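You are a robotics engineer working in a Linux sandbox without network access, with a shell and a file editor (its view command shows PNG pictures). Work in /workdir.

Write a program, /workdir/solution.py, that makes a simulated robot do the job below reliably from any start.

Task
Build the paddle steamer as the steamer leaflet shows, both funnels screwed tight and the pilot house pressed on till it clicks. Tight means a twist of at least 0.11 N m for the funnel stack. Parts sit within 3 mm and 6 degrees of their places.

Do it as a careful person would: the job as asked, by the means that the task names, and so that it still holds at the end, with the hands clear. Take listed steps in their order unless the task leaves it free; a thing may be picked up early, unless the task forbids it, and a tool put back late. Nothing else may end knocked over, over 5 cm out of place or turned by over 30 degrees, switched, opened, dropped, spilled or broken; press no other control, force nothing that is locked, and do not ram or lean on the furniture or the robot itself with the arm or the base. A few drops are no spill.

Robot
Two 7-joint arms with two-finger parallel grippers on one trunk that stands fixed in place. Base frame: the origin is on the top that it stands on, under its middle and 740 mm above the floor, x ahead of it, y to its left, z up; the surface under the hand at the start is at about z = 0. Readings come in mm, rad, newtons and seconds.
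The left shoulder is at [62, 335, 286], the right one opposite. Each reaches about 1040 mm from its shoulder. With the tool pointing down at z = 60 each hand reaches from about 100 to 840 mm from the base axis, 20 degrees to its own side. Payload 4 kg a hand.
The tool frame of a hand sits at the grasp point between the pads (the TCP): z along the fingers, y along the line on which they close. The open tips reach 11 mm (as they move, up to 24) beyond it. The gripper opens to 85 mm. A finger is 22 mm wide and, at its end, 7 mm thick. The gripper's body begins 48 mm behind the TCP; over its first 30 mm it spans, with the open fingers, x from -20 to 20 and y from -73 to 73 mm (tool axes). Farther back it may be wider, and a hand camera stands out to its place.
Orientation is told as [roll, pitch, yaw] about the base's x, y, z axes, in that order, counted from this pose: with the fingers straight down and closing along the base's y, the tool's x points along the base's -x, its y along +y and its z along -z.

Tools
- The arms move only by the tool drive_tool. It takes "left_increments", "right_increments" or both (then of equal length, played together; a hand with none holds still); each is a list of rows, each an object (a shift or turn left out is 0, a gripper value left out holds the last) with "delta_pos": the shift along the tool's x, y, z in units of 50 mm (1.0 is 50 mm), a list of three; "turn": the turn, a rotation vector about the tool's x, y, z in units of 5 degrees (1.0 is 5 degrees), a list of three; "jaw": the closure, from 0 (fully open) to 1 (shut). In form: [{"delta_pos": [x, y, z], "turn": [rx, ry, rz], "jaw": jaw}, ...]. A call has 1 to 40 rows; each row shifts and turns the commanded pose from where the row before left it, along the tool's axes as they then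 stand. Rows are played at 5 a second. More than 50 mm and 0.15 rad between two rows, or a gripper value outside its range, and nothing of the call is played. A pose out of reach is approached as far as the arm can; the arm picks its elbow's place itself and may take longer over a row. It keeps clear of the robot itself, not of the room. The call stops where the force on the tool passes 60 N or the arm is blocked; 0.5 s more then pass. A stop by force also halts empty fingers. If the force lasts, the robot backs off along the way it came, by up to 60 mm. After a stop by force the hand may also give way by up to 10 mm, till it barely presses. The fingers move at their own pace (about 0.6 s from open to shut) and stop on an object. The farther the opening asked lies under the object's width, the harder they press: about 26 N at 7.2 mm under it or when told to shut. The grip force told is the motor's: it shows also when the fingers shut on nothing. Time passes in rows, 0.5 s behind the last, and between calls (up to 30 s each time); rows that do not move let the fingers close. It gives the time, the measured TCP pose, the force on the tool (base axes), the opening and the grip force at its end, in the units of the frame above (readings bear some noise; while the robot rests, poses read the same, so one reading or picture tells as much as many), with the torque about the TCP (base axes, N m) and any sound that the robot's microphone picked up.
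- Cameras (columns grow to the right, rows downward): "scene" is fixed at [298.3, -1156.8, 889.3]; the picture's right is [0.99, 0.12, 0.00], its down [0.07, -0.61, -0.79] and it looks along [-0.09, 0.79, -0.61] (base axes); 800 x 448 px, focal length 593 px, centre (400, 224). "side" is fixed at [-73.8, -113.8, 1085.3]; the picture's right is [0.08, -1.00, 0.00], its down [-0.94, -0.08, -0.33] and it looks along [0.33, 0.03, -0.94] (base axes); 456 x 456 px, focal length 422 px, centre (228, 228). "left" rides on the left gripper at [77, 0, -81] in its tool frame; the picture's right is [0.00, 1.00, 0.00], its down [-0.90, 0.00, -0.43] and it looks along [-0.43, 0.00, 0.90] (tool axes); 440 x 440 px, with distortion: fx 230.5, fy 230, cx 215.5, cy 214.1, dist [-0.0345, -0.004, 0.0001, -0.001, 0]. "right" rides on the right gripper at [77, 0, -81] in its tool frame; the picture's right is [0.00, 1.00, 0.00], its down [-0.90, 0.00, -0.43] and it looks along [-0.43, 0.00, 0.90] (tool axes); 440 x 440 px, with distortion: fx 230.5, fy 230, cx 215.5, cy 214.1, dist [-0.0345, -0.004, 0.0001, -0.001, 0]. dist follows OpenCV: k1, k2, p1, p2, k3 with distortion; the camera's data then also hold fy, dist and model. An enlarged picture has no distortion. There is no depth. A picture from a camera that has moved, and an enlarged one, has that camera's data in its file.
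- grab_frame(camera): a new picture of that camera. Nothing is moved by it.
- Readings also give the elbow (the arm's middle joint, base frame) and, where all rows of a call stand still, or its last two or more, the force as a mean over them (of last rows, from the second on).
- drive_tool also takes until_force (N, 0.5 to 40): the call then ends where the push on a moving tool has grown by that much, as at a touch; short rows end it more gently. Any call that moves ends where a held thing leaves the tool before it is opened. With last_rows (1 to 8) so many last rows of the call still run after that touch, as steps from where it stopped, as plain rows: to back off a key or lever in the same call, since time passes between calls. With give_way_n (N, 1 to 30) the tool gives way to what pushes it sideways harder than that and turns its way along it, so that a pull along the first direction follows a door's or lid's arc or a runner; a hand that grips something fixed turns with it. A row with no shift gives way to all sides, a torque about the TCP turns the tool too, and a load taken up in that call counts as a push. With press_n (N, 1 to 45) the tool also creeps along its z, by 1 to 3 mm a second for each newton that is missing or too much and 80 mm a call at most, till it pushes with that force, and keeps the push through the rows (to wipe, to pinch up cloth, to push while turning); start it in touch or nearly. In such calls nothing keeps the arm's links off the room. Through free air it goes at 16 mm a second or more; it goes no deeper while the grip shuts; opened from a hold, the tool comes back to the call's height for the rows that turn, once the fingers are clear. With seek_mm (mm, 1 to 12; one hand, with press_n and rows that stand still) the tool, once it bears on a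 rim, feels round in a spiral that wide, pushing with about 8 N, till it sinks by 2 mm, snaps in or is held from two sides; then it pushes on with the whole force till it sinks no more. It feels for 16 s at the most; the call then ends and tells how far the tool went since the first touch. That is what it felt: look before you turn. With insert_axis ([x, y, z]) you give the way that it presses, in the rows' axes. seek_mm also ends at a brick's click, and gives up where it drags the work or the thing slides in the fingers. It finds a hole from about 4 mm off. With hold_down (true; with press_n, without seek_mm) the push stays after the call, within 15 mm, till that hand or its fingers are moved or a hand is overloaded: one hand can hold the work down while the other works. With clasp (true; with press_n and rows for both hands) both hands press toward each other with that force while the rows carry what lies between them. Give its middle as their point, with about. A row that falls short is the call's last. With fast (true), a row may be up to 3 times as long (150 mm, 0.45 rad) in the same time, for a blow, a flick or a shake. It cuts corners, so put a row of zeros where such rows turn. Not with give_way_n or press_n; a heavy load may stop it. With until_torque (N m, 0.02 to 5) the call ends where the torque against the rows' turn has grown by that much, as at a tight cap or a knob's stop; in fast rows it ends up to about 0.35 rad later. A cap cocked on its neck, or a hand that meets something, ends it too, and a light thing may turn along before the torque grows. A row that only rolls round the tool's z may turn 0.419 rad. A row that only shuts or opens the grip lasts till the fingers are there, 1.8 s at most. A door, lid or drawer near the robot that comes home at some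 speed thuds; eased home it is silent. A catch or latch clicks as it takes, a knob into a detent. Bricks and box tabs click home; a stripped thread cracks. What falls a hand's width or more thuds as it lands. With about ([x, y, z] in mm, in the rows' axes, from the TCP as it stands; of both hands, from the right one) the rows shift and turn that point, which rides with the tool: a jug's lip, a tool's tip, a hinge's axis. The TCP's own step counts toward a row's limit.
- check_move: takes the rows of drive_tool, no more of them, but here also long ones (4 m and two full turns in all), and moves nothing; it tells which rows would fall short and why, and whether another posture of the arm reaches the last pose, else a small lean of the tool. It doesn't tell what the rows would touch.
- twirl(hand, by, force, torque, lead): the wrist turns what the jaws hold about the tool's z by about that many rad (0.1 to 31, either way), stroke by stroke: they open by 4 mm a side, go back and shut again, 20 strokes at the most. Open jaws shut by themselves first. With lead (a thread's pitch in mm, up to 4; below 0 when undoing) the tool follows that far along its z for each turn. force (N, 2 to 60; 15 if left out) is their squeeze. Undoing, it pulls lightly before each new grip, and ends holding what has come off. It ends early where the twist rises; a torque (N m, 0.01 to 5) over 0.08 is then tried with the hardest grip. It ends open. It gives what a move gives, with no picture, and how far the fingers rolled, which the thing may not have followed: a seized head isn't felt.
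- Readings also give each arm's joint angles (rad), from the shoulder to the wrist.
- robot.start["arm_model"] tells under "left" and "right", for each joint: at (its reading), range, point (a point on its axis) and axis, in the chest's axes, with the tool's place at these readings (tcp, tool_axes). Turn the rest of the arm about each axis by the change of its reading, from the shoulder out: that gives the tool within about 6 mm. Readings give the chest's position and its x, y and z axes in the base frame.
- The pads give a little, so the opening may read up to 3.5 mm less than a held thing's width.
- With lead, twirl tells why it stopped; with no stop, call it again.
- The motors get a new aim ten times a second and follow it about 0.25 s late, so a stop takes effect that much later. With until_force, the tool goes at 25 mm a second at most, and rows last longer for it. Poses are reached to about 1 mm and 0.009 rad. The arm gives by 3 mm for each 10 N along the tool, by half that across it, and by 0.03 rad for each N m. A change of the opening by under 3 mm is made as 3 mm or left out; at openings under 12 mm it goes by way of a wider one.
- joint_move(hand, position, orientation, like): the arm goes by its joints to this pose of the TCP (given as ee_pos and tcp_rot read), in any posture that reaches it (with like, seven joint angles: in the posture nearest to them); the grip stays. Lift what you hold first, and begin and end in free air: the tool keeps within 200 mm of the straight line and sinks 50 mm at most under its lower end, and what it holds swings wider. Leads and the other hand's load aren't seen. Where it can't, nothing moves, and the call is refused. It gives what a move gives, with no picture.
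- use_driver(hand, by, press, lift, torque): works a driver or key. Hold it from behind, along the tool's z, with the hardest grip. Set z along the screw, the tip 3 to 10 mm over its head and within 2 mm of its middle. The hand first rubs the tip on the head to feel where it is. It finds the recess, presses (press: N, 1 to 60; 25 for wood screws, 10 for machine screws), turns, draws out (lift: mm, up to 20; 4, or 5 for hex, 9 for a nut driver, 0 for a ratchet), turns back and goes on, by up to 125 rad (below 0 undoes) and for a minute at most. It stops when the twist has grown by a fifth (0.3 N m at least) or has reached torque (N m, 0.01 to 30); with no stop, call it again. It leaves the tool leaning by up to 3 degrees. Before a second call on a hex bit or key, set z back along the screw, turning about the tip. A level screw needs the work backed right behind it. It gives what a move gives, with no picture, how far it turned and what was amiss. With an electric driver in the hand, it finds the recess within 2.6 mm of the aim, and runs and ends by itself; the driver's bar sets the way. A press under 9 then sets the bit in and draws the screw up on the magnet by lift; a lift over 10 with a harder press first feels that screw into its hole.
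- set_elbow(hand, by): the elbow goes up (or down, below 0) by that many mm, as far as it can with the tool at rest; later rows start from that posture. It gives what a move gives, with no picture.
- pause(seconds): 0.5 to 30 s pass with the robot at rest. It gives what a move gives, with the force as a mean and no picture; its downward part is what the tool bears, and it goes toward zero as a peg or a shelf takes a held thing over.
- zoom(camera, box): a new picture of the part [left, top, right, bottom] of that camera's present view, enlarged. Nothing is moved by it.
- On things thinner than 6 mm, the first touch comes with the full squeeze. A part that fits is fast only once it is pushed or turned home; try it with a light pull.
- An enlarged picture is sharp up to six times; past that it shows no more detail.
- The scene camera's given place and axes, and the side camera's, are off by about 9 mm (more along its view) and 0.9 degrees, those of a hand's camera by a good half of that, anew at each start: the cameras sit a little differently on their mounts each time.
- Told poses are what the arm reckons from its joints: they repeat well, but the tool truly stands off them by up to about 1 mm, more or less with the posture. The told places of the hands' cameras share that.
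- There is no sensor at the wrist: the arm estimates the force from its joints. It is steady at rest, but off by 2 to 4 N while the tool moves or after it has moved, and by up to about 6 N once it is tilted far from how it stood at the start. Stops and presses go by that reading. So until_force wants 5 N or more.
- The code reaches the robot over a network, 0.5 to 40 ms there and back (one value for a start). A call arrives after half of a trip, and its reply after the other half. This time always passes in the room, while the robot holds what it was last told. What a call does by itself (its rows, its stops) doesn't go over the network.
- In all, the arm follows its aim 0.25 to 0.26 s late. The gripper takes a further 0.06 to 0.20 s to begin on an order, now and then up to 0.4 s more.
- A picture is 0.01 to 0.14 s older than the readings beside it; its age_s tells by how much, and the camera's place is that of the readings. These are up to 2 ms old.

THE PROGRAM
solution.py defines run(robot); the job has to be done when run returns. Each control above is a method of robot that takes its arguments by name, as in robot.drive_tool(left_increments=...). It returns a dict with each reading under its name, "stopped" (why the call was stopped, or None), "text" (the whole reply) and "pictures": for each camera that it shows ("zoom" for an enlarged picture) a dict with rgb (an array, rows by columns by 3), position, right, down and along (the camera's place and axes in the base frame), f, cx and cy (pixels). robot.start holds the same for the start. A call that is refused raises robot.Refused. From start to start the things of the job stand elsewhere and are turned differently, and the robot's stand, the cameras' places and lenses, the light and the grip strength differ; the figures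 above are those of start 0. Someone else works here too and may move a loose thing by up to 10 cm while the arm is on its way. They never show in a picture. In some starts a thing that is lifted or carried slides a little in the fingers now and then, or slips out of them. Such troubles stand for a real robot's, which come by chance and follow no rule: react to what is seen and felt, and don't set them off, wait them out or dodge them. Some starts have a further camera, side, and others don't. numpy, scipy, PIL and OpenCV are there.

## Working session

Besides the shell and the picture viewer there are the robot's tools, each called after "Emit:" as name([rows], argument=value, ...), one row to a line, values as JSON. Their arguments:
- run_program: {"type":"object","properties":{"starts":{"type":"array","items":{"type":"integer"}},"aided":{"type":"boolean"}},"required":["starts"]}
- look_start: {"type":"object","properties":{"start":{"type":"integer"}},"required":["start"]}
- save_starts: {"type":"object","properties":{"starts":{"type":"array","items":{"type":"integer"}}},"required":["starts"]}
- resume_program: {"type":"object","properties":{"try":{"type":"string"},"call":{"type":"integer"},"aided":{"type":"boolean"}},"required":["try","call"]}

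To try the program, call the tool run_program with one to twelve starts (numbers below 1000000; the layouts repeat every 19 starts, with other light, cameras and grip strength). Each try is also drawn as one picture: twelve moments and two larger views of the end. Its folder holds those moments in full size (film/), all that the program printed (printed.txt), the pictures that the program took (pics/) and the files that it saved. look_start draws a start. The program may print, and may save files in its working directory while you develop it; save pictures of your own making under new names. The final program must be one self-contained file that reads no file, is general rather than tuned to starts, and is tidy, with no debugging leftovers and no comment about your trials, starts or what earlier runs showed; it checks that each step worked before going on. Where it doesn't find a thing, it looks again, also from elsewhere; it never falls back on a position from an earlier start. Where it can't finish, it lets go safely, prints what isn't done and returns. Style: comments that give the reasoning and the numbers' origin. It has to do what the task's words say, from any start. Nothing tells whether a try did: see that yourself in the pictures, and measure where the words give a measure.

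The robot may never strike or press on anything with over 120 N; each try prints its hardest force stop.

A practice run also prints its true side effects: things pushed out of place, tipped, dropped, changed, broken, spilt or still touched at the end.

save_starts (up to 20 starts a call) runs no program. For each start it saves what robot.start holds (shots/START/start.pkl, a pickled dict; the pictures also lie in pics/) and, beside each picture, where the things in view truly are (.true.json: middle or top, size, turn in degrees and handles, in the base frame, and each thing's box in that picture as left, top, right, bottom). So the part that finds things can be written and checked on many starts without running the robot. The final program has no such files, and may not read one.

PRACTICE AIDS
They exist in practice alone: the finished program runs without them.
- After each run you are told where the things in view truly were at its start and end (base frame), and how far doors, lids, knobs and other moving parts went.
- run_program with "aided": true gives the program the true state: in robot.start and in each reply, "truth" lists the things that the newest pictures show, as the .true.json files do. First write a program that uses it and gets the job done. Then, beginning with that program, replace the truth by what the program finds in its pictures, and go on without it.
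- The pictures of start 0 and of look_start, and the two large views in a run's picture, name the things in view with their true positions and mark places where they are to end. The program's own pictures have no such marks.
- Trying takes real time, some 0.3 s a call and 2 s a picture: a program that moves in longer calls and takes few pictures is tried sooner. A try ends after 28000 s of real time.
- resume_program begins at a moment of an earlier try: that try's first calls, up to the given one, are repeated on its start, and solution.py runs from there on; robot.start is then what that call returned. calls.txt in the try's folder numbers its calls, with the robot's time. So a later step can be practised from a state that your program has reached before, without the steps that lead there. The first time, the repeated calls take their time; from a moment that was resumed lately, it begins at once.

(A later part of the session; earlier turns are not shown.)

```bash
cd /workdir && cat src/d_vision.py src/f_world.py
```

```text
# ----------------------------------------------------------------------------------------------
# Vision. Colours tell roughly where a part lies; its edges then give its pose to tenths of a mm.
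# ----------------------------------------------------------------------------------------------

# Each camera is balanced so that the table looks like TABLE_RGB. Then every paint keeps to these ranges
# of hue (degrees), saturation and value; paints that look different in the shade have a second row.
TABLE_RGB = np.array([110, 125, 95])
PAINT_RANGES = [(TABLE, 75, 106, 0.14, 0.5, 25, 400), (BOARD, 22, 36, 0.15, 0.38, 42, 168),
                (BLUE, 180, 230, 0.17, 2, 12, 400), (RED, -10, 12.5, 0.33, 2, 25, 400), (RED, -10, 21, 0.4, 2, 14, 56),
                (WHITE, -99, 400, -1, 0.14, 135, 400), (WHITE, 34, 74, 0.08, 0.42, 35, 150),
                (WOOD, 28, 50, 0.38, 0.7, 35, 200), (WOOD, 29, 54, 0.14, 0.5, 155, 400),
                (ORANGE, 26, 40, 0.52, 2, 30, 400), (BROWN, 13, 28, 0.37, 0.8, 16, 185),
                (YELLOW, 41, 68, 0.36, 2, 100, 400), (YELLOW, 26, 50, 0.62, 2, 30, 160),
                (BLACK, -99, 400, -1, 0.12, 1, 140), (BLACK, -99, 400, -1, 0.36, 1, 42),
                (PANE, 180, 260, 0.1, 2, 1, 400), (PANE, -99, 400, -1, 2, 1, 55)]
OPPONENT = np.array([[0.33, 0.33, 0.33], [0.9, -0.9, 0], [0.45, 0.45, -0.9]], np.float32)


def paint_shares(rgb):
    """For each pixel and each paint, from 0 to 1, how well the one matches the other."""
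    hue, saturation, value = cv2.split(cv2.cvtColor(rgb.astype(np.float32), cv2.COLOR_RGB2HSV))
    hue, value = (hue + 60) % 360 - 60, np.log(value + 2)
    shares = np.zeros((PANE + 1, *hue.shape), np.float32)
    for paint, h0, h1, s0, s1, v0, v1 in PAINT_RANGES:
        inside = np.minimum.reduce([(hue - h0) / 4, (h1 - hue) / 4, (saturation - s0) / 0.04, (s1 - saturation) / 0.04,
                                    (value - np.log(v0)) / 0.15, (np.log(v1) - value) / 0.15])
        shares[paint] = np.maximum(shares[paint], np.clip(inside + 0.5, 0, 1))
    return np.moveaxis(shares, 0, -1)


def colour_balance(views):
    """The gains that give the table, the largest green thing in these views, its standard colour."""
    rgb = np.concatenate([view.rgb[::3, ::3].reshape(-1, 3) for view in views]).astype(np.float32)
    hue, saturation, value = cv2.cvtColor(rgb[None], cv2.COLOR_RGB2HSV)[0].T
    green = (hue > 62) & (hue < 160) & (saturation > 0.12) & (value > 35)
    if green.mean() < 0.03:
        raise Trouble("the table is not in view")
    gains = TABLE_RGB / np.median(rgb[green], 0)
    return TABLE_RGB / np.median(rgb[paint_shares(rgb[None] * gains)[0, :, TABLE] > 0.5], 0)


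# Measured edge points: where they are predicted, the directions across them, how far off they were found (mm),
# their weights, mm per pixel, whether the direction leads out of the outline (1) or into it (-1), and the light.
Edges = collections.namedtuple("Edges", "points directions offsets weights scale side light")


class View:
    """An enlarged picture from a hand's camera. screen: the robot, and whatever it holds."""

    def __init__(self, arm, picture, screen):
        self.arm, self.tool = arm, arm.tool
        axes = Rotation.from_matrix(np.c_[picture["right"], picture["down"], picture["along"]]).as_matrix()
        self.told = pose(picture["position"], axes)
        self.focal, self.centre = picture["f"], np.array([picture["cx"], picture["cy"]]) - 0.5
        self.rgb = picture["rgb"]
        self.size = np.array(self.rgb.shape[1::-1])
        self.screen = screen
        self.slip = np.zeros(6)  # how far the tool stands off its told pose; set by a fit

    @property
    def camera(self):
        return nudged(self.tool, self.slip) @ inverse(self.tool) @ self.told @ nudged(np.eye(4), self.arm.camera_error)

    def smooth(self):
        return cv2.GaussianBlur(self.rgb.astype(np.float32), (0, 0), 0.8)

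    def paints(self):
        """At half size. Burnt-out white is kept white."""
        return paint_shares(np.minimum(self.smooth[::2, ::2] * self.arm.balance, 255 * self.arm.balance.min()))

    def project(self, points):
        """Pixels and depths."""
        p = apply(inverse(self.camera), points)
        return p[..., :2] / np.maximum(p[..., 2:], 1) * self.focal + self.centre, p[..., 2]

    def shows(self, pixels, border=0):
        return ((pixels > border) & (pixels < self.size - 1 - border)).all(-1)

    def cells(self, pixels):
        """Rows and columns in the half-size maps."""
        cells = np.clip(pixels / 2 + 0.5, 0, (self.size - 1) // 2).astype(int)
        return cells[..., 1], cells[..., 0]

    def on_level(self, pixels, height):
        """Where the rays through the pixels reach a height."""
        camera = self.camera
        rays = (pixels - self.centre) / self.focal @ camera[:3, :2].T + camera[:3, 2]
        return camera[:3, 3] + rays * ((height - camera[2, 3]) / np.minimum(rays[..., 2], -0.1))[..., None]

    def unexplained(self, things, sought, room, level):
        """Where, at half size, the view is free down to a level and none of these things shows.
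        A board's face is background to a part."""
        grid = np.stack(np.meshgrid(*[np.arange(2.5, size, 6) for size in self.size]), -1)
        covered = (self.screen + room).hide(self.camera[:3, 3], self.on_level(grid, level))
        covered = cv2.dilate(covered.astype(np.uint8), np.ones((3, 3), np.uint8))
        covered = cv2.resize(covered, self.paints.shape[1::-1], interpolation=cv2.INTER_NEAREST)
        for thing in things:
            for colour, corners in thing.kind.shape.outlines:
                pixels, depths = self.project(apply(thing.pose, corners))
                if (colour != BOARD or sought is TRAY) and depths.min() > 20:
                    cv2.fillConvexPoly(covered, cv2.convexHull(np.round(pixels * 2).astype(np.int32)), 1, shift=2)
        return cv2.dilate(covered, np.ones((3, 3), np.uint8)) == 0

    def edges(self, shape, T, span, others):
        """Looks up to span mm to either side of the shape's predicted edges for steps in colour."""
        camera = self.camera
        eye = camera[:3, 3]
        points, tangents, outward, colours = shape.contour(apply(inverse(T), eye[None])[0])
        points, tangents = apply(T, points), tangents @ T[:3, :3].T
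        pixels, depths = self.project(points)
        along, scale = self.project(points + 0.1 * tangents)[0] - pixels, depths / self.focal
        keep = (depths > 30) & self.shows(pixels, 6) & (norm(along) * scale > 0.03)
        keep[keep] = ~(others + self.screen).near(eye, points[keep]).hide(eye, points[keep])
        if keep.sum() < 5:
            return None
        points, pixels, along, scale = points[keep], pixels[keep], unit(along[keep]), scale[keep]
        across = along[:, ::-1] * [1, -1]
        directions = np.c_[across, -(across * (pixels - self.centre)).sum(1) / self.focal] @ camera[:3, :3].T
        reach = int(max(3, span / np.median(scale)))
        steps = np.arange(-reach - 3, reach + 4)
        places = pixels[:, None] + steps[:, None] * across[:, None]
        profile = sum(cv2.remap(self.smooth, (places + k * along[:, None]).astype(np.float32), None, cv2.INTER_LINEAR,
                                borderMode=cv2.BORDER_REPLICATE) for k in (-2, 0, 2)) @ OPPONENT.T / 3
        slope = norm(profile[:, 3:-1] - profile[:, 1:-3])
        peaks = (slope[:, 1:-1] >= slope[:, 2:]) & (slope[:, 1:-1] > slope[:, :-2])
        # An edge of the outline is trusted more if the part's own paint ends there.
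        paint = self.paints[(*self.cells(places), colours[keep, None])]
        side = np.sign((outward[keep] @ T[:3, :3].T * directions).sum(1))
        trust, steps = np.maximum((paint[:, :-6] - paint[:, 6:]) * side[:, None], 0), steps[3:-3]
        nearness = np.exp(-0.5 * (steps / (0.6 * reach)) ** 2)
        best = (np.minimum(slope[:, 1:-1], 25) * peaks * nearness * (0.5 + trust)).argmax(1)
        rows = np.arange(len(points))
        before, peak, after = (slope[rows, best + k] for k in range(3))
        offsets = steps[best] + 0.5 * (before - after) / np.minimum(before - 2 * peak + after, -1e-6)
        # The grain makes steps of up to 2 levels; soft shadows make more where it is brighter.
        found, light = peaks[rows, best], profile[:, reach:reach + 7, 0].max(1)
        weights = np.clip((peak - 2 - light / 70) / (3 + light / 20), 0, 1) * found
        weights *= 0.3 + trust[rows, best] if span > 1.5 else 1
        return Edges(points, directions, offsets * scale * found, weights, scale, side, light)


def belief(T, shift, turn, axes=np.eye(3)):
    """A pose known beforehand, to so many mm along and so many rad about the axes."""
    rows = np.kron(np.eye(2), axes.T) / np.r_[shift * np.ones(3), turn * np.ones(3)][:, None]
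    return T, rows.T @ rows


def fit(shape, T, views, span, others, prior=None, ground=None, calibrate=False):
    """Moves a pose till the shape's edges lie on those in the views (Gauss-Newton), searching span mm wide at
    first and less as it settles. Told tool poses are off by about 0.4 mm (1.5 between the arms), so all but the
    last may give by that much: the result is then in step with the hand as it stands. With ground, it is to
    touch those solids; with calibrate, the camera's mount is fitted too.
    Gives the pose and the share of the predicted edges that were found within about a pixel or 0.4 mm;
    those missing in deep shadow count for little."""
    if not views:
        return T, 0.0
    arm = views[-1].arm
    slack = {id(view.tool): [0.4, 0.0007] if view.arm is arm else [1.5, 0.002] for view in reversed(views)}
    stations, loose = list(slack), np.repeat(list(slack.values()), 3)
    slips, share = np.zeros((len(stations), 6)), 0.0
    loose[:6] *= 1 if calibrate else 1e-3
    stiffness = 1 / np.r_[[30] * 3, [0.5] * 3, np.repeat([5, 0.01], 3) * (1 if calibrate else 1e-5), loose] ** 2
    for _ in range(40):
        normal = np.diag(stiffness)
        pull = -stiffness * np.r_[np.zeros(6), arm.camera_error * calibrate, slips.ravel()]
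        if prior:
            normal[:6, :6] += prior[1]
            pull[:6] += prior[1] @ difference(prior[0], T)
        corners = apply(T, shape.corners)
        hits, moves, floor = [], [], corners[:, 2].min()
        if ground:
            gaps = ground.clearance(corners[::3], reach=25)
            row, gap = np.r_[Z, np.cross(corners[::3][gaps.argmin()] - T[:3, 3], Z)], gaps.min()
            row = row / np.hypot(1, max(gap, 0) / 4)  # it may lie on something unknown, but never in something
            normal[:6, :6] += np.outer(row, row)
            pull[:6] -= row * gap * row[2]
        for view in views:
            station = stations.index(id(view.tool))
            view.slip = slips[station]
            found, camera = view.edges(shape, T, span, others), view.camera
            view.slip = np.zeros(6)
            if found is None:
                continue
            points, directions, offsets, weights, scale, side, light = found
            hit = np.clip(1.5 - np.abs(offsets) / np.maximum(scale, 0.4), 0, 1) * (weights > 0.2)
            hits.append([hit.sum(), np.maximum(hit, np.clip(light / 20 - 0.5, 0.25, 1)).sum()])
            rows = np.zeros((len(points), len(pull)))
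            rows[:, :6] = np.c_[directions, np.cross(points - T[:3, 3], directions)]
            rows[:, 6:12] = -np.c_[directions @ camera[:3, :3], np.cross(points - camera[:3, 3], directions) @ camera[:3, :3]]
            rows[:, 12 + 6 * station:][:, :6] = -np.c_[directions, np.cross(points - view.tool[:3, 3], directions)]
            # Neighbouring points err alike, so a view counts as 24 points at most. Edges at a thing's foot
            # count less, as they run into its shadow.
            width = np.maximum(span / 3, 0.5 * scale)
            weights = weights / (1 + (offsets / width) ** 2) / (0.1 ** 2 + (0.4 * scale) ** 2)
            weights *= min(1, 24 / len(points)) * np.where((points[:, 2] < floor + 1.5) & (floor < 20), 0.3, 1)
            moves.append(rows)
            # Blur and glare make a whole outline look a little too large or small, which must not pass for
            # a change of distance: as much of the offsets as such a swelling explains is taken out.
            give = weights * side / (weights @ side ** 2 + 1 / (0.08 ** 2 + (0.25 * scale.mean()) ** 2))
            weighted = (rows - np.outer(side, give @ rows)).T * weights
            normal += weighted @ rows
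            pull += weighted @ offsets
        if not hits:
            return T, 0.0
        step = np.linalg.solve(normal, pull).reshape(-1, 6)
        T, slips, share = nudged(T, step[0]), slips + step[2:], np.divide(*np.sum(hits, 0))
        arm.camera_error = arm.camera_error + step[1] * calibrate
        moved = np.abs(np.concatenate(moves) @ step.ravel()).mean()
        if span < 1 and moved < 0.02:
            break
        if span >= 1 and moved < span / 25:
            span *= 0.6
    return T, share


def paint_match(shape, poses, views, masks, count=110):
    """For each pose the area (mm2, summed over the views) whose paint matches, less the area that doesn't
    (the table or a board in its place counts fully against)."""
    score, cumulated = np.zeros(len(poses)), np.cumsum(shape.areas)
    picked = np.searchsorted(cumulated, (np.arange(count) * 0.618034 % 1) * cumulated[-1])
    for view, mask in zip(views, masks):
        pixels, depths = view.project(apply(poses, shape.middle[None]))
        rows = np.flatnonzero(view.shows(pixels[:, 0], -shape.radius * view.focal / np.maximum(depths[:, 0], 50)[:, None]))
        pixels, depths = view.project(apply(poses[rows], shape.points[picked]))
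        eyes = np.einsum("nij,ni->nj", poses[rows, :3, :3], view.camera[:3, 3] - poses[rows, :3, 3])
        facing = np.maximum((unit(eyes[:, None] - shape.points[picked]) * shape.normals[picked]).sum(-1), 0)
        cells = view.cells(pixels)
        area = facing * view.shows(pixels) * mask[cells] * cumulated[-1] / count
        match = view.paints[(*cells, shape.colours[picked])]
        against = 0.4 + 0.6 * np.maximum(view.paints[(*cells, TABLE)], view.paints[(*cells, BOARD)])
        score[rows] += (area * (match - (1 - match) * against)).sum(1)
    return score


def paint_seen(shape, T, views, others):
    """By paint, the area of a shape that is in plain sight in the views, and how much of that matches."""
    points, normals = apply(T, shape.points + 0.3 * shape.normals), shape.normals @ T[:3, :3].T
    seen, matched = np.zeros((2, PANE + 1))
    for view in views:
        eye, (pixels, depths) = view.camera[:3, 3], view.project(points)
        area = shape.areas * np.maximum((unit(eye - points) * normals).sum(1), 0) * view.shows(pixels) * (depths > 20)
        facing = points[area > 0]
        area[area > 0] *= ~(others + view.screen + shape.core.at(T)).near(eye, facing).hide(eye, facing)
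        seen += np.bincount(shape.colours, area, PANE + 1)
        matched += np.bincount(shape.colours, area * view.paints[(*view.cells(pixels), shape.colours)], PANE + 1)
    return seen, matched


def guesses(kind, views, masks, rng, count=4000):
    """Random resting poses, each with one spot of the kind's main colour on a pixel of that colour."""
    shape, found = kind.shape, []
    lit = [np.argwhere(mask & (view.paints[..., kind.colour] > 0.6))[:, ::-1] * 2.0 for view, mask in zip(views, masks)]
    total = sum(map(len, lit))
    rests = np.array([swing(up, Z) for ups in kind.rests for up in ups])
    floors = (rests @ shape.corners.T)[:, 2].min(1)
    for view, pixels in zip(views, lit):
        n = count * len(pixels) // max(total, 1)
        rest = rng.integers(len(rests), size=n) * (rng.random(n) < 0.8)
        axes = rot(Z, rng.uniform(0, 2 * np.pi, n)) @ rests[rest]
        # It lies on the table, a board or a board's rails, or now and then on something higher.
        height = np.where(rng.random(n) < 0.9, rng.choice(LEVELS, n, p=[0.24, 0.48, 0.24, 0.04]), rng.uniform(0, 100, n)) - floors[rest]
        weights = shape.areas * (shape.colours == kind.colour)
        spots = rng.choice(len(weights), (n, 3), p=weights / weights.sum())
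        spots = spots[np.arange(n), (shape.normals[spots] * axes[:, None, 2]).sum(-1).argmax(1)]  # facing up
        spots = np.einsum("nij,nj->ni", axes, shape.points[spots])
        if n:
            found.append(pose(view.on_level(rng.choice(pixels, n), height + spots[:, 2]) - spots, axes))
    return np.concatenate(found) if found else np.zeros((0, 4, 4))


def climb(shape, poses, judge, rng, rounds=9):
    """Improves the best poses by random small changes; gives a few that differ from each other."""
    scores, middle = judge(poses), pose(shape.middle)
    for k in range(rounds + 1):
        order, kept = np.argsort(-scores)[:400], []
        marks = apply(poses[order], shape.middle + np.array([X, -X, Z]) * shape.radius / 2)
        while len(order) and len(kept) < max(5, 40 * 0.75 ** k):
            kept.append(order[0])
            apart = norm(marks - marks[0]).max(1) > 0.3 * shape.radius
            order, marks = order[apart], marks[apart]
        poses, scores = poses[kept], scores[kept]
        if k == rounds:
            return poses[scores > 0.3 * max(scores[0], 0)]
        size = 0.22 * shape.radius * 0.8 ** k * rng.uniform(0.2, 1, (len(poses), 36, 1))
        steps = rng.normal(size=(len(poses), 36, 6)) * size * np.r_[1, 1, 0.5, np.array([0.7, 0.7, 1.5]) / shape.radius]
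        parents = np.repeat(poses, 36, 0)
        children = nudged(parents @ middle, steps.reshape(-1, 6)) @ inverse(middle)
        poses, scores = np.concatenate([poses, children]), np.concatenate([scores, judge(children)])

# ----------------------------------------------------------------------------------------------
# The world: the room round the table, and where the things on it lie.
# ----------------------------------------------------------------------------------------------

FAR = 3000
# The trunk between the arms: its foot, the plate on that, and the pole that leans back from it.
TRUNK = (block([-47, -47, 0], [47, 47, 85], True) + block([-115, -31, 78], [76, 31, 114])
         + rod(80 * Z, np.array([-200, 0, 800.0]), 38))


def room_solids(left, right, back, leaflets=()):
    """The table, a wall on the left and at the back, the saw table on the right (200 mm high with its
    boxes, more at its mitre gauge) and leaflets that lean back by 27 degrees."""
    solids = (TRUNK + block([-FAR, -FAR, -FAR], [FAR, FAR, 0]) + block([-FAR, left, 0], [FAR, FAR, FAR])
              + block([back, -FAR, 0], [FAR, FAR, FAR]) + block([-FAR, -FAR, 0], [FAR, right, 200])
              + block([-FAR, -FAR, 0], [120, right - 30, 250]))
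    for foot, half in leaflets:
        solids += block([0, -half, 0], [200, half, 300]).at(foot @ pose(axes=rot(Y, rad(27))))
    return solids


# Till the room has been seen: keep high above the table, and within what any stand of the robot leaves free.
UNSEEN_ROOM = room_solids(545, -440, 660, [(pose([440, 0, 0]), FAR)])


def measure_room(views):
    """The room, from a plan of the table top that is put together from the views."""
    cell = 2.0
    xs, ys = np.arange(130, 580, cell), np.arange(-800, 900, cell)
    ground = np.stack(np.meshgrid(xs, ys, [0], indexing="ij"), -1)[:, :, 0]
    plan = np.zeros((3, len(xs), len(ys)))
    for view in views:
        pixels, _ = view.project(ground)
        shows, paints = view.shows(pixels), view.paints[view.cells(pixels)]
        plan += np.array([paints[..., TABLE], paints[..., [WHITE, WOOD]].max(-1), np.ones(shows.shape)]) * shows
    green, paper = plan[:2] / np.maximum(plan[2], 1)
    strips = ys[ndimage.median_filter(green[xs < 430].mean(0), 7) > 0.35]
    if len(strips) * cell < 150:
        raise Trouble("the table's edges were not seen")
    # A leaflet's foot is a line 420 mm long, nearly along y, with paper behind it and none in front.
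    step = ndimage.correlate1d(paper, np.r_[-np.ones(3), 0, np.ones(3)] / 3, axis=0)
    step *= np.outer(xs > 380, (ys > strips.min()) & (ys < strips.max()))
    slopes = np.linspace(-0.08, 0.08, 21)
    lines = np.array([ndimage.uniform_filter1d(
        cv2.warpAffine(step, np.array([[1, 0, 0], [-slope, 1, slope * len(ys) / 2]]), step.shape[::-1]),
        int(420 / cell), axis=1, mode="constant") for slope in slopes])
    leaflets = []
    while lines.max() > 0.3:
        k, i, j = np.unravel_index(lines.argmax(), lines.shape)
        foot = [xs[i] + slopes[k] * (j - len(ys) / 2) * cell, ys[j], 0]
        leaflets.append((pose(foot, rot(Z, -slopes[k])), 235))
        lines[:, :, np.abs(ys - ys[j]) < 380] = 0
    back = max([foot[0, 3] + 190 for foot, _ in leaflets], default=600)
    return room_solids(strips.max() - 3, strips.min() - 3, back, leaflets)


class Thing:
    """A part or a board, and where it was last seen."""

    def __init__(self, kind, T):
        self.kind, self.pose = kind, T
        self.seat = None  # its pose in the hull's frame, once it is built in
        self.lost = False  # it is no longer where it was last seen
        self.fast = False  # it is screwed tight or has clicked

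    @property
    def middle(self):
        return apply(self.pose, self.kind.shape.middle[None])[0]

    @property
    def corners(self):
        return apply(self.pose, self.kind.shape.corners)

    @property
    def solids(self):
        return self.kind.shape.solids.at(self.pose)


def solids_of(things):
    return sum((thing.solids for thing in things), Solids())


def showing(views, shape, T):
    """The views that have some of the shape in them."""
    return [view for view in views if view.shows(view.project(apply(T, shape.corners[::7]))[0], 6).mean() > 0.12]


def tidied(kind, T):
    """Of the poses that can't be told from T, the one whose z, and then whose x, points up most."""
    if kind.round:
        T = T @ pose(axes=rot(Z, np.arctan2(T[2, 1], T[2, 0]) * (abs(T[2, 2]) < 0.99)))
    same = T @ kind.same
    return same[(same[:, 2, 2] + 0.3 * same[:, 2, 0].round(1)).argmax()]


def nearest(kind, T, other):
    """Of the poses that can't be told from T, the one that is turned least from another pose."""
    same = T @ kind.same
    T = same[norm(difference(same, other)[:, 3:]).argmin()]
    return T @ pose(axes=rot(Z, difference(other, T)[3:] @ T[:3, 2] * kind.round))


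def rest_of(kind, T):
    """The nearest way of resting: its quarter turns from upright, and T tipped onto it if that is near."""
    axes, middle = tidied(kind, T)[:3, :3], pose(kind.shape.middle)
    rank, up = max(((rank, axes @ up) for rank, ups in enumerate(kind.rests) for up in ups), key=lambda r: r[1][2])
    turn = swing(up, Z) if degrees_between(up, Z) < 25 else np.eye(3)
    return rank, pose((T @ middle)[:3, 3], turn @ T[:3, :3]) @ inverse(middle)


# A fit's merit is its share of edges found plus half its share of paint that matches. A true pose gets
# 1.1 to 1.5 from close by and less from afar; a wrong pose on the right part gets up to 0.85.
Sighting = collections.namedtuple("Sighting", "merit pose")
UNSEEN, POSSIBLE, LIKELY, SURE = Sighting(0.0, None), 0.78, 0.92, 1.08


def better(*sightings):
    return max(sightings, key=lambda sighting: sighting.merit)


def sighting(kind, T, share, views, others):
    """How well a fitted pose is borne out. Short of a perfect outline, its main paint and any red have to
    show in their places."""
    seen, matched = paint_seen(kind.shape, T, views, others)
    plain = (seen > 0.04 * seen.sum()) & np.isin(np.arange(len(seen)), [kind.colour, RED])
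    if seen.sum() < 0.02 * kind.shape.areas.sum() or (share < 0.9 and (matched < 0.25 * seen)[plain].any()):
        return UNSEEN
    merit = share + 0.5 * matched.sum() / seen.sum()
    return Sighting(merit, T) if merit > POSSIBLE else UNSEEN


def settle(kind, starts, views, others, room, span):
    """Fits a thing at rest from each of the starting poses, and gives the best sighting.
    Most things lie flat on the table, a board or its rails, so that fit is preferred to a free one."""
    shape, ground = kind.shape, room + others

    def sightings(start, span):
        near, (rank, level) = showing(views, shape, start), rest_of(kind, start)
        corners = apply(level, shape.corners)
        # What is under its middle, give or take a little, bears it.
        under = corners.mean(0) * [1, 1, 0] + (LEVELS - 1)[:, None, None] * Z + QUARTERS[:, 0] * shape.radius / 8
        drop = corners[:, 2].min() - LEVELS[ground.clearance(under).min(1) < 0].max(initial=0) * bool(kind.pinches)
        flat, grounded = shifted(level, -drop * Z), abs(drop) < 10 or not kind.pinches
        # From above, a block looks much the same either way up; it is far more often upright.
        odds = (1.02, 1, 0.95)[rank]
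        if near and grounded:
            prior = belief(flat, [20, 20, 0.7], [0.003, 0.003, 0.4])
            merit, T = sighting(kind, *fit(shape, flat, near, span, others, prior), near, others)
            yield Sighting(merit * odds * 1.02, T)
        if near and kind.pinches:
            T, share = fit(shape, start, near, span, others, belief(level, 10, [0.03, 0.03, 0.3]), ground)
            # A small part can't stand at a slight lean.
            if not (grounded and rank == 0 and shape.radius < 45 and abs(T[2, 2]) > np.cos(rad(8)) and kind is not WHEEL):
                merit, T = sighting(kind, T, share, near, others)
                yield Sighting(merit * odds, T)

    # Where the views can't tell two starts apart, the first one stands.
    best = better(UNSEEN, *(Sighting(merit * (0.985 if k else 1), T) for k, start in enumerate(starts)
                            for merit, T in sightings(start, span)))
    if 0 < best.merit < 1.4 and shape.radius < 45:  # edges lie close on a small part, and may have been mixed up
        best = better(best, *(found for start in shifted(best.pose, 1.5 * QUARTERS[:, 0]) for found in sightings(start, 2)))
    return best


def find(kind, views, known, room, rng):
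    """Looks through the views for a thing of this kind that is none of the known ones."""
    shape, others, best = kind.shape, solids_of(known), UNSEEN

    def judge(poses):
        # Nothing reaches into the table or a wall, and few things lie higher than a board's rails.
        floor = (poses[:, 2, :3] @ shape.corners[::5].T).min(1) + poses[:, 2, 3]
        odd = np.maximum(-floor - 1, 0) / 10 + np.clip(floor - 17, 0, 10) / 100
        odd += 10 * (room.clearance(apply(poses, shape.middle[None])[:, 0]) < 1)
        return paint_match(shape, poses, views, masks) - odd * shape.areas.sum() / 4

    # First only against the table; then also against the foot of the leaflets, whose print can mislead;
    # last also in front of the known things.
    for level, things in ((3, known), (45, known), (3, [thing for thing in known if thing.kind is kind])):
        masks = [view.unexplained(things, kind, room, level) for view in views]
        poses = guesses(kind, views, masks, rng)
        if len(poses):
            starts = [tidied(kind, T @ turn) for T in climb(shape, poses, judge, rng)[:3] for turn in kind.alike]
            best = better(best, settle(kind, starts, views, others, room, 2 + shape.radius / 20))
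        if best.merit > SURE:
            break
    return best


# Large things are looked for first, so that their colours can't pass for a small one's.
KIT = [HULL, SALOON, DECK, BERTH, ROOF, WHEEL, TRAY, TRAY, HOUSE, FUNNEL, FUNNEL, BARREL, BARREL, FLAGSTAFF]
```

```bash
cd /workdir && cat src/e_arm.py src/g_plan.py
```

```text
# ----------------------------------------------------------------------------------------------
# The robot: kinematics, the room that it takes up, and its moves.
# ----------------------------------------------------------------------------------------------

TOOL_DOWN = np.diag([-1.0, 1.0, -1.0])  # the tool's axes at roll = pitch = yaw = 0
CAMERA_MOUNT = pose([77, 0, -81], np.c_[Y, unit(np.array([-0.9, 0, -0.43])), unit(np.array([-0.43, 0, 0.9]))])
FULL_OPEN = 85.0
SWIVELS = rad([0, -20, 20, -42, 42, -68, 68])  # the elbow's places to choose from; 0 is straight up
ELBOW_UP = np.array([0, 0.3, 0, 1.5, 0, 1.0, 0])
PARKED = np.array([0, -0.5, 0, 1.1, 0, 1.5, 0])  # folded up above its own foot, out of the other's way
LIMIT_MARGIN = 0.09  # rad kept from every joint's end


class Trouble(Exception):
    """A step did not go as planned; the caller looks again and tries anew."""


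class NoWay(Trouble):
    """The arm can't get where it is wanted."""


def closure(gap):
    return float(np.clip(1 - gap / FULL_OPEN, 0, 1))


def tip_reach(gap):
    """How far the finger tips stand beyond the TCP: they swing on 57 mm links, from 11 mm (open) to 24."""
    return 24 - 57.15 + np.sqrt(57.15 ** 2 - (np.asarray(gap) / 2 - 5.3) ** 2)


def finger_balls(gap):
    """Rows (x, y, z, radius) in the tool frame. A pad is 22 x 37 mm and 7 thick at its end, 13 farther up."""
    tip, rows = tip_reach(gap), []
    for side in (-1, 1):
        for x in (-11, 0, 11):
            rows += [(x, side * (gap / 2 + y), tip, 0) for y in (0, 7)]
            rows += [(x, side * (gap / 2 + y), tip - z, 0) for y in (0, 13) for z in (7, 17, 27, 36)]
        rows += [(x, side * (gap / 2 + 3.5), tip - 3.5, 3.5) for x in (-5.5, 5.5)]
        rows += [(x, side * (gap / 2 + 6.5), tip - z, 6.5) for x in (-4.5, 4.5) for z in (12, 22, 32)]
        knuckle, elbow = np.array([side * (gap / 2 + 16), tip - 49]), np.array([side * (48 + gap / 8), -62 - gap / 8])
        rows += [(x, *(knuckle + (elbow - knuckle) * t), 14) for x in (-5, 5) for t in (0, 0.5, 1)]
    return np.array(rows, float)


# Palm, gripper body and wrist, plug box, camera with its bracket, and the wrist's housing.
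BODY_BALLS = np.array([(x, y, -54.5, 6.5) for x in (-13.5, 0, 13.5) for y in (-13, 0, 13)]
                      + [(0, y, -73, 20) for y in (-20, 0, 20)] + [(0, 0, z, 40) for z in (-112, -140, -175, -210, -250)]
                      + [(-40, 0, -88, 22), (-40, 0, -104, 22), (81, 0, -95, 24), (50, 0, -110, 15),
                         (58, 22, -165, 32), (58, -22, -165, 32)], float)
LINK_RADII = np.array([52, 52, 52, 60, 70, 55, 48, 45, 48, 58.0])  # five balls on each of upper arm and forearm


def hand_balls(gap):
    return np.vstack([finger_balls(gap), BODY_BALLS])


def hand_screen(gap, play=3.0):
    """The hand as its own camera sees it. The two fingers may stand off to one side together, by up to 2.5 mm."""
    tip = tip_reach(gap)
    screen = block([-23, -42, -100], [23, 42, -46])
    for side in (-1, 1):
        for x, inner, outer, z0, z1 in ((12, -play, 17, -38, 0.7), (20, -4, 34, -62, -36), (20, -30, 36, -90, -56)):
            ys = sorted([side * (gap / 2 + inner), side * (gap / 2 + outer)])
            screen += block([-x, ys[0], tip + z0], [x, ys[1], tip + z1])
    return screen


class Arm:
    """One arm: its model from robot.start, its latest readings and its camera's calibration."""

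    def __init__(self, start, name):
        self.name = name
        model = start["arm_model"][name]
        points = np.vstack([model["point"], model["tcp"]])
        axes, tool = unit(np.array(model["axis"])), np.array(model["tool_axes"]).T
        for i in reversed(range(7)):  # turn the model back to all joints at zero: the arm stands straight up
            back = rot(axes[i], -model["at"][i])
            points[i + 1:] = (points[i + 1:] - points[i]) @ back.T + points[i]
            axes[i + 1:], tool = axes[i + 1:] @ back.T, back @ tool
        self.points, self.axes, self.tool_axes = points + start["chest position"], np.round(axes), np.round(tool)
        self.low, self.high = np.array(model["range"]).T
        self.shoulder = np.array([*self.points[0, :2], self.points[1, 2]])
        self.side = np.sign(self.shoulder[1])
        self.roll_sign = self.axes[6] @ self.tool_axes[:, 2]  # how the last joint turns the tool about its z
        self.foot = rod(self.shoulder * [1, 1, 0], self.shoulder, 50)
        self.column = self.foot + rod(self.shoulder - 70 * Z, self.shoulder + 50 * Z, 72)
        self.camera_error, self.balance = np.zeros(6), np.ones(3)
        self.held = self.grip = self.width = None  # the thing in the hand, its pose in the tool frame, its width there
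        lens = start["pictures"][name]
        self.focal, self.centre, self.picture_size = lens["f"], np.array([lens["cx"], lens["cy"]]), len(lens["rgb"])
        self.read(start)
        self.aim = self.tool  # the commanded pose; rows count from it, and the tool scatters round it by 0.3 mm

    def read(self, reply):
        if self.name + "_ee_pos" in reply:
            turn = Rotation.from_euler("xyz", reply[self.name + "_tcp_rot"]).as_matrix()
            self.tool = pose(reply[self.name + "_ee_pos"], turn @ TOOL_DOWN)
            self.joints = np.array(reply[self.name + "_joint angles"], float)
            self.gap = float(np.clip(reply[self.name + "_finger_gap"], 0, FULL_OPEN))
            self.squeeze = float(reply[self.name + "_finger_force"])
            self.moment = np.array(reply[self.name + "_moment"], float)

    def forward(self, q):
        """A point on each joint, the joints' axes and the tool's pose."""
        turn, points, axes = np.eye(3), [np.broadcast_to(self.points[0], q.shape[:-1] + (3,))], []
        for i in range(7):
            turn = turn @ rot(self.axes[i], q[..., i])
            axes.append(turn @ self.axes[i])
            points.append(points[-1] + turn @ (self.points[i + 1] - self.points[i]))
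        return np.stack(points[:7], -2), np.stack(axes, -2), pose(points[7], turn @ self.tool_axes)

    def solve(self, tool, swivel):
        """Joint angles in closed form, leaving out the links' few mm of side offset. NaN: out of reach."""
        upper, fore, hand = np.diff(self.points[[1, 3, 5, 7], 2])
        line = tool[..., :3, 3] - hand * tool[..., :3, 2] - self.shoulder
        length, line = norm(line), unit(line)
        bend = np.arccos(np.clip((length ** 2 - upper ** 2 - fore ** 2) / (2 * upper * fore), -1, 1))
        lift = np.arctan2(fore * np.sin(bend), upper + fore * np.cos(bend))[..., None]
        aside = unit(np.cross(Z, line))
        out = np.cos(swivel)[..., None] * np.cross(line, aside) + np.sin(swivel)[..., None] * aside
        z, y = line * np.cos(lift) + out * np.sin(lift), np.cross(out, line)
        shoulder = np.stack([np.cross(y, z), y, z], -1)
        wrist = np.swapaxes(shoulder @ rot(Y, bend), -1, -2) @ tool[..., :3, :3] @ self.tool_axes.T
        signs = self.axes.sum(1)

        def angles(m, joints):  # z-y-z angles; of the two solutions the one whose first joint is turned less
            t = np.stack([np.arctan2(m[..., 1, 2], m[..., 0, 2]), np.arccos(np.clip(m[..., 2, 2], -1, 1)),
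                          np.arctan2(m[..., 2, 1], -m[..., 2, 0])], -1)
            flip = np.abs(t[..., :1]) > np.where(t[..., 1:2] > 0.6, 2.4, np.pi / 2)
            return np.where(flip, wrap(t * [1, -1, 1] + [np.pi, 0, np.pi]), t) * signs[joints]

        bend = np.where(bend > 0.25, bend, np.nan) + 0 * swivel
        return np.concatenate([angles(shoulder, slice(0, 3)), bend[..., None], angles(wrist, slice(4, 7))], -1)

    def follow(self, q, tool, steps=5):
        """The posture near q that puts the tool at a pose (damped least squares)."""
        for _ in range(steps):
            points, axes, now = self.forward(q)
            rows = np.concatenate([np.cross(axes, now[..., None, :3, 3] - points) / 300, axes], -1)
            error = difference(tool, now) / [300, 300, 300, 1, 1, 1]
            normal = np.swapaxes(rows, -1, -2) @ rows + 1e-4 * np.eye(6)
            q = q + np.clip((rows @ np.linalg.solve(normal, error[..., None]))[..., 0], -0.4, 0.4)
        return q

    def slack(self, q):
        return np.minimum(q - self.low, self.high - q).min(-1)

    def link_balls(self, points):
        t = np.linspace(0.2, 1, 5)[:, None]
        return np.concatenate([points[..., [a], :] * (1 - t) + points[..., [b], :] * t for a, b in ((1, 3), (3, 5))], -2)

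    def links(self, q):
        p = self.forward(q)[0]
        return self.column + rod(p[1], p[3] + 60 * unit(p[3] - p[1]), 72) + rod(p[3], p[5] + 55 * unit(p[5] - p[3]), 62)

    def body(self, q):
        """The whole arm, as an obstacle for the other one."""
        p, _, tool = self.forward(q)
        return (self.links(q) + rod(p[5], tool[:3, 3] - 130 * tool[:3, 2], 52)
                + (block([-58, -55, -200], [102, 55, -72]) + block([-22, -75, -90], [22, 75, 24])).at(tool))

    @property
    def balls(self):
        """The hand with what it holds."""
        load = apply(self.grip, self.held.kind.shape.corners[::5]) if self.held else np.zeros((0, 3))
        return np.vstack([hand_balls(self.gap), np.c_[load, np.zeros(len(load))]])

    def hand_clearance(self, tool, balls, solids):
        return (solids + self.column).clearance(apply(tool, balls[:, :3]), balls[:, 3]).min(-1)

    def link_clearance(self, q, solids):
        """Clearance of upper arm and forearm from the solids, and of the hand from its own upper arm."""
        points, _, tool = self.forward(q)
        links = self.link_balls(points)
        own = norm(apply(tool, BODY_BALLS[:, :3])[..., None, :] - links[..., None, :5, :])
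        own = (own - BODY_BALLS[:, 3:] - LINK_RADII[:5]).min((-1, -2))
        return np.minimum(solids.clearance(links, LINK_RADII).min(-1), own)

    def postures(self, strokes, solids, start=None):
        """For each stroke (tool poses along a short straight move) the best posture at its first pose, and
        a cost that counts joint travel, swivel and nearness to limits; infinite where there is none."""
        start = self.joints if start is None else start
        q = self.solve(strokes[:, None], SWIVELS[:, None])
        with np.errstate(invalid="ignore"):
            slack = self.slack(q).min(-1)
            good = (slack > LIMIT_MARGIN) & (np.abs(q - q[:, :, :1]).max((-1, -2)) < 1.0)
        cost = np.full(good.shape, np.inf)
        if good.any():
            room = self.link_clearance(q[good], solids).min(-1)
            travel = np.abs(q[:, :, 0] - np.reshape(start, (-1, 1, 7)))[good].max(-1)
            straight_wrist = np.maximum(0.35 - np.abs(q[good][..., 5]).min(-1), 0)
            cost[good] = np.where(room > 15, 0.25 * travel + 0.3 * np.abs(SWIVELS * good)[good] + 3 * straight_wrist
                                  + 3 * np.maximum(0.3 - slack[good], 0) + (40 - np.minimum(room, 40)) / 50, np.inf)
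        best, rows = cost.argmin(1), np.arange(len(strokes))
        return q[rows, best, 0], cost[rows, best]

    def route(self, goal, solids, rng):
        """Postures to pass, with straight lines in joint space between them, or None."""
        balls = self.balls

        def clearance(q):
            return np.minimum(self.link_clearance(q, solids), self.hand_clearance(self.forward(q)[2], balls, solids))

        ends = np.array([self.joints, goal])
        end_room, known = clearance(ends), {}

        def free(a, b):
            if (a.tobytes(), b.tobytes()) not in known:
                q = np.linspace(a, b, int(np.abs(a - b).max() / 0.035) + 3)
                # Ask for 25 mm, but less close to an end that has less itself.
                wanted = np.minimum(25, (end_room - 2 + 40 * np.abs(q[:, None] - ends).max(-1)).min(-1))
                known[a.tobytes(), b.tobytes()] = bool((clearance(q) > wanted).all())
            return known[a.tobytes(), b.tobytes()]

        def stops(q, count):
            """The tool drawn up or back, the arm folded, and some postures at random on the way to that."""
            tool = self.forward(q)[2]
            back = [shifted(tool, way) for way in (60 * Z, 150 * Z, -90 * tool[:3, 2], [-80, 0, 200])]
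            heading = np.arctan2(*(tool[:3, 3] - self.shoulder)[1::-1]) * self.axes[0, 2]
            folded = np.array([[turn, -0.2, 0, 1.75, 0, 1.3, q[6]] for turn in (heading, 0)] + [[*PARKED[:6], q[6]]])
            chance = q + (folded[1] - q) * rng.uniform(0.1, 1, (count, 1)) + rng.normal(0, 0.2, (count, 7))
            found = [*self.follow(np.tile(q, (4, 1)), np.array(back), 8), *folded, *chance]
            return [[]] + [[stop] for stop in found if self.slack(stop) > LIMIT_MARGIN]

        for count in (0, 15):
            pairs = itertools.product(stops(self.joints, count), stops(goal, count))
            routes = [[self.joints, *a, *b, goal] for a, b in pairs]
            for route in sorted(routes, key=lambda r: (np.abs(np.diff(r, axis=0)).max(1) + 0.3).sum()):
                legs = list(zip(route, route[1:]))
                if all(free(a, b) for a, b in legs[::2] + legs[1::2]):
                    return route[1:]
        return None


class Robot:
    """The robot's controls, with poses in the base frame."""

    def __init__(self, robot):
        self.robot = robot
        self.arms = [Arm(robot.start, name) for name in ("left", "right")]
        self.clicked = False  # a catch has been heard to take

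    def other(self, arm):
        return self.arms[arm is self.arms[0]]

    def call(self, arm, control, **arguments):
        try:
            reply = getattr(self.robot, control)(**arguments)
        except self.robot.Refused as refusal:
            raise NoWay(f"{control} was refused: {refusal}") from None
        arm.read(reply)
        self.clicked |= any(sound in str(reply.get("heard")) for sound in ("click", "snap"))
        if reply["stopped"] or norm(arm.aim[:3, 3] - arm.tool[:3, 3]) > 2.5:
            arm.aim = arm.tool
        if arm.held and arm.gap < arm.width - 6:
            thing, arm.held = arm.held, None
            thing.pose, thing.lost = arm.tool @ arm.grip, True
            raise Trouble(f"the {thing.kind.name} slipped out of the fingers")
        return reply

    def swing_to(self, arm, goal):
        """Along a straight line in joint space. Long lines go in parts, so that joint_move, which keeps
        the tool near a straight line in space, has no cause to take another way. A line that it
        refuses is tried in shorter parts."""
        last = 20
        for _ in range(24):
            q = np.linspace(arm.joints, goal, 21)
            path = arm.forward(q)[2][:, :3, 3]
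            while last > 2 and (norm(path[:last + 1] - np.linspace(path[0], path[last], last + 1)).max() > 110
                                or path[:last + 1, 2].min() < min(path[0, 2], path[last, 2]) - 30):
                last -= 2
            tool = arm.forward(q[last])[2]
            angles = Rotation.from_matrix(tool[:3, :3] @ TOOL_DOWN).as_euler("xyz")
            try:
                reply = self.call(arm, "joint_move", hand=arm.name, position=tool[:3, 3].tolist(),
                                  orientation=angles.tolist(), like=q[last].tolist())
            except NoWay:
                if last < 2:
                    raise
                last = 2 * last // 3
                continue
            if reply["stopped"] or norm(arm.tool[:3, 3] - tool[:3, 3]) > 6:
                raise Trouble(f"the {arm.name} arm was stopped on its way: {reply['stopped']}")
            arm.aim = tool
            if last == 20:
                return
            last = 20
        raise NoWay(f"the {arm.name} arm got stuck on its way")

    def rows(self, arm, rows, **options):
        return self.call(arm, "drive_tool", **{arm.name + "_increments": rows}, **options)

    def drive(self, arm, *tools, step=20.0, gap=None, **options):
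        """Straight through the given tool poses, by step mm a row. Tells whether it was stopped."""
        path = [arm.aim]
        for tool in tools:
            start, change = path[-1], difference(tool, path[-1])
            count = int(max(norm(change[:3]) / step, norm(change[3:]) / 0.1)) + 1
            path += [nudged(start, change * (k + 1) / count) for k in range(count)]
        rows = [{"delta_pos": (move[:3, 3] / 50).tolist(),
                 "turn": (Rotation.from_matrix(move[:3, :3]).as_rotvec(degrees=True) / 5).tolist()}
                for move in inverse(path[:-1]) @ path[1:]]
        if gap is not None:
            rows[0]["jaw"] = closure(gap)
        for first in range(0, len(rows), 40):
            arm.aim = path[min(first + 40, len(rows))]
            if self.rows(arm, rows[first:first + 40], **options)["stopped"]:
                return True
        return False

    def jaws(self, arm, gap):
        self.rows(arm, [{"jaw": closure(gap)}])

# ----------------------------------------------------------------------------------------------
# Planning: how to hold a part so that the hand has room both where it lies and where it goes.
# The hand comes down on a part, and puts it down, along a vertical stroke.
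# ----------------------------------------------------------------------------------------------

Plan = collections.namedtuple("Plan", "cost arm tool width goal")
MARGINS = (8.0, 5.5, 3.5, 2.0)  # how far each open pad may stand off the part
LEAST_ROOM = 1.5  # round the fingers, in a plan; as it is carried out, that much may be used up
HEADROOM = 28.0  # over the tallest thing, for all moves across the table


@functools.cache
def grips(kind):
    """Every way to hold a kind: tool poses in the part's frame, the widths held, and costs for holds
    that cover little of the part or lie far from its middle."""
    found = []
    for pinch in kind.pinches:
        tip, balls = tip_reach(pinch.width), hand_balls(pinch.width)
        tools = pose(pinch.aims[:, None, None], pinch.tools[:, None]) @ pose(np.outer([-1.5, 1, 3.5, 6, 9] - tip, Z))
        tools = tools.reshape(-1, 4, 4)
        places = apply(inverse(tools), pinch.places)
        inside = np.minimum(11 - np.abs(places[..., 0]), 18.5 - np.abs(places[..., 2] - (tip - 18.5)))
        touch = np.clip(inside / 4, 0, 1)  # a place near the pad's rim is soon lost
        cover = touch.sum(1) / touch.sum(1).max()
        lever = norm(touch @ pinch.places / (touch.sum(1)[:, None] + 1e-9) - kind.shape.middle * Z)
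        keep = cover >= pinch.least
        keep[keep] = kind.shape.solids.clearance(apply(tools[keep], balls[:, :3]), balls[:, 3], 1).min(1) > -0.6
        found.append((tools[keep], np.full(keep.sum(), pinch.width), 0.35 / cover[keep] + lever[keep] / 25))
    return [np.concatenate(column) for column in zip(*found)]


def tilt(tools):
    return degrees_between(tools[..., :3, 2], -Z)


def risen(tools, balls, top):
    """The tool poses lifted till all the balls have headroom over a height."""
    lowest = (apply(tools, balls[:, :3])[..., 2] - balls[:, 3]).min(-1)
    return shifted(tools, np.maximum(top + HEADROOM - lowest, 0)[..., None] * Z)


def room_round(tools, gap, solids):
    """The hand's least clearance on its way down to these poses. All but the fingers wants 3 mm more."""
    balls = hand_balls(gap)
    points = apply(tools, balls[:, :3])[..., None, :, :] + np.outer([0, 14, 35], Z)[:, None]
    return solids.clearance(points, balls[:, 3] + 3 * (balls[:, 3] > 6.5), 6).min((-1, -2))


def opening(tools, width, solids, least=0.0):
    """For each tool pose the best gap for the open jaws, and a cost for being cramped."""
    shut = room_round(tools, width, solids)
    costs = np.full((len(MARGINS), len(tools)), np.inf)
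    for cost, margin in zip(costs, MARGINS):
        todo = (shut > least) & (costs.min(0) > 2 / margin)
        room = np.minimum(shut[todo], room_round(tools[todo], min(width + 2 * margin, FULL_OPEN), solids))
        cost[todo] = np.where(room > least, 2 / margin + 2 / np.maximum(room, 1) - 0.33, np.inf)
    margins = np.where(costs.min(0) < np.inf, np.array(MARGINS)[costs.argmin(0)], min(MARGINS))
    return np.minimum(width + 2 * margins, FULL_OPEN), costs.min(0)


def stroke_costs(arm, tools, widths, solids, top, least=0.0, start=None):
    """What strokes down to these tool poses cost the arm and the hand; infinite where they can't be made."""
    high = risen(tools, hand_balls(FULL_OPEN), top + 30)
    q, costs = arm.postures(np.stack([high, nudged(tools, difference(high, tools) / 2), tools], 1), solids, start)
    costs[arm.hand_clearance(high, hand_balls(40), solids) < 8] = np.inf
    for width in np.unique(widths):
        rows = (widths == width) & (costs < np.inf)
        costs[rows] += opening(tools[rows], width, solids + arm.column, least)[1]
    return q, costs


def slant_cost(tools):
    """For a leaning tool, and for a camera that sees the finger tips at a flat angle."""
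    sight = tools[..., :3, :3] @ (22 * Z - CAMERA_MOUNT[:3, 3])
    return (tilt(tools) / 35) ** 2 + np.maximum(degrees_between(sight, -Z) - 45, 0) / 60


def best_plan(arm, thing, goals, goal_costs, solids, top, most_tilt, rng):
    """The cheapest way for this arm to bring a thing to one of the goal poses, or None. The tool may
    lean by most_tilt degrees: the first where it takes the thing, the second where it puts it."""
    tools, widths, costs = grips(thing.kind)
    picks = thing.pose @ tools
    # Pads that don't close level would have to get under the part.
    keep = (tilt(picks) < most_tilt[0]) & (np.abs(picks[:, 2, 1]) < 0.45)
    tools, widths, picks = tools[keep], widths[keep], picks[keep]
    costs = costs[keep] + slant_cost(picks) + 3 * np.abs(picks[:, 2, 1]) + norm(thing.middle - arm.shoulder) / 150
    puts = goals[:, None] @ tools
    put_costs = goal_costs[:, None] + slant_cost(puts) + 3 * np.abs(puts[..., 2, 1])
    put_costs[(tilt(puts) > most_tilt[1]) | (np.abs(puts[..., 2, 1]) > 0.52)] = np.inf
    useful = put_costs.min(0) < np.inf
    q = np.zeros((len(tools), 7))
    q[useful], pick_costs = stroke_costs(arm, picks[useful], widths[useful], solids, top, LEAST_ROOM)
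    costs[useful] += pick_costs
    totals, best = (put_costs + costs).ravel(), None
    order = np.argsort(totals + rng.uniform(0, 0.3, len(totals)))[:min(np.isfinite(totals).sum(), 12000)]
    for first in range(0, len(order), 500):
        chunk = order[first:first + 500]
        if best and (best.cost < totals[chunk[0]] + 1 or first >= 3000):
            break
        goal, grip = np.unravel_index(chunk, put_costs.shape)
        cost = totals[chunk] + stroke_costs(arm, puts[goal, grip], widths[grip], solids, top, LEAST_ROOM, q[grip])[1]
        k = cost.argmin()
        if cost[k] < (best.cost if best else np.inf):
            best = Plan(cost[k], arm, tools[grip[k]], widths[grip[k]], goals[goal[k]])
    return best


def free_places(thing, rank, things, room, arms):
    """Poses in which a thing would rest on a flat, roomy spot of the table or a board, with their costs."""
    kind, others = thing.kind, [other for other in things if other is not thing]
    ground = room + solids_of(others) + arms[0].column + arms[1].column
    spots = np.array(list(itertools.product(np.arange(140, 460, 20), np.arange(-560, 680, 20), (0, 9))), float)
    patch = np.concatenate([ANY_TURN[:, 0] * share * (kind.shape.radius + 4) for share in (0.1, 0.4, 0.7, 1)])
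    spots = spots[(ground.clearance(spots[:, None] + patch + 3 * Z, reach=3).min(1) > 2)
                  & (ground.clearance(spots[:, None] + patch - Z, reach=3).max(1) < 0)]
    space = ground.clearance(spots + 100 * Z, reach=100) + solids_of(
        other for other in others if other.kind is not TRAY).clearance(spots, kind.shape.radius, 80)
    costs = (180 - space) / 40 + norm(spots - thing.middle) / 300
    chosen = []
    while len(chosen) < 6 and costs.min(initial=np.inf) < np.inf:
        chosen.append((spots[costs.argmin()], costs.min()))
        costs[norm(spots - chosen[-1][0]) < 70] = np.inf
    goals = []
    for axes in [turn @ swing(up, Z) for up in kind.rests[rank] for turn in ANY_TURN[::2]]:
        foot = np.r_[(axes @ kind.shape.middle)[:2], (kind.shape.corners @ axes[2]).min()]
        goals += [(pose(spot - foot, axes), cost) for spot, cost in chosen]
    if not goals:
        raise Trouble(f"there is no free place for the {kind.name}")
    return map(np.array, zip(*goals))
```

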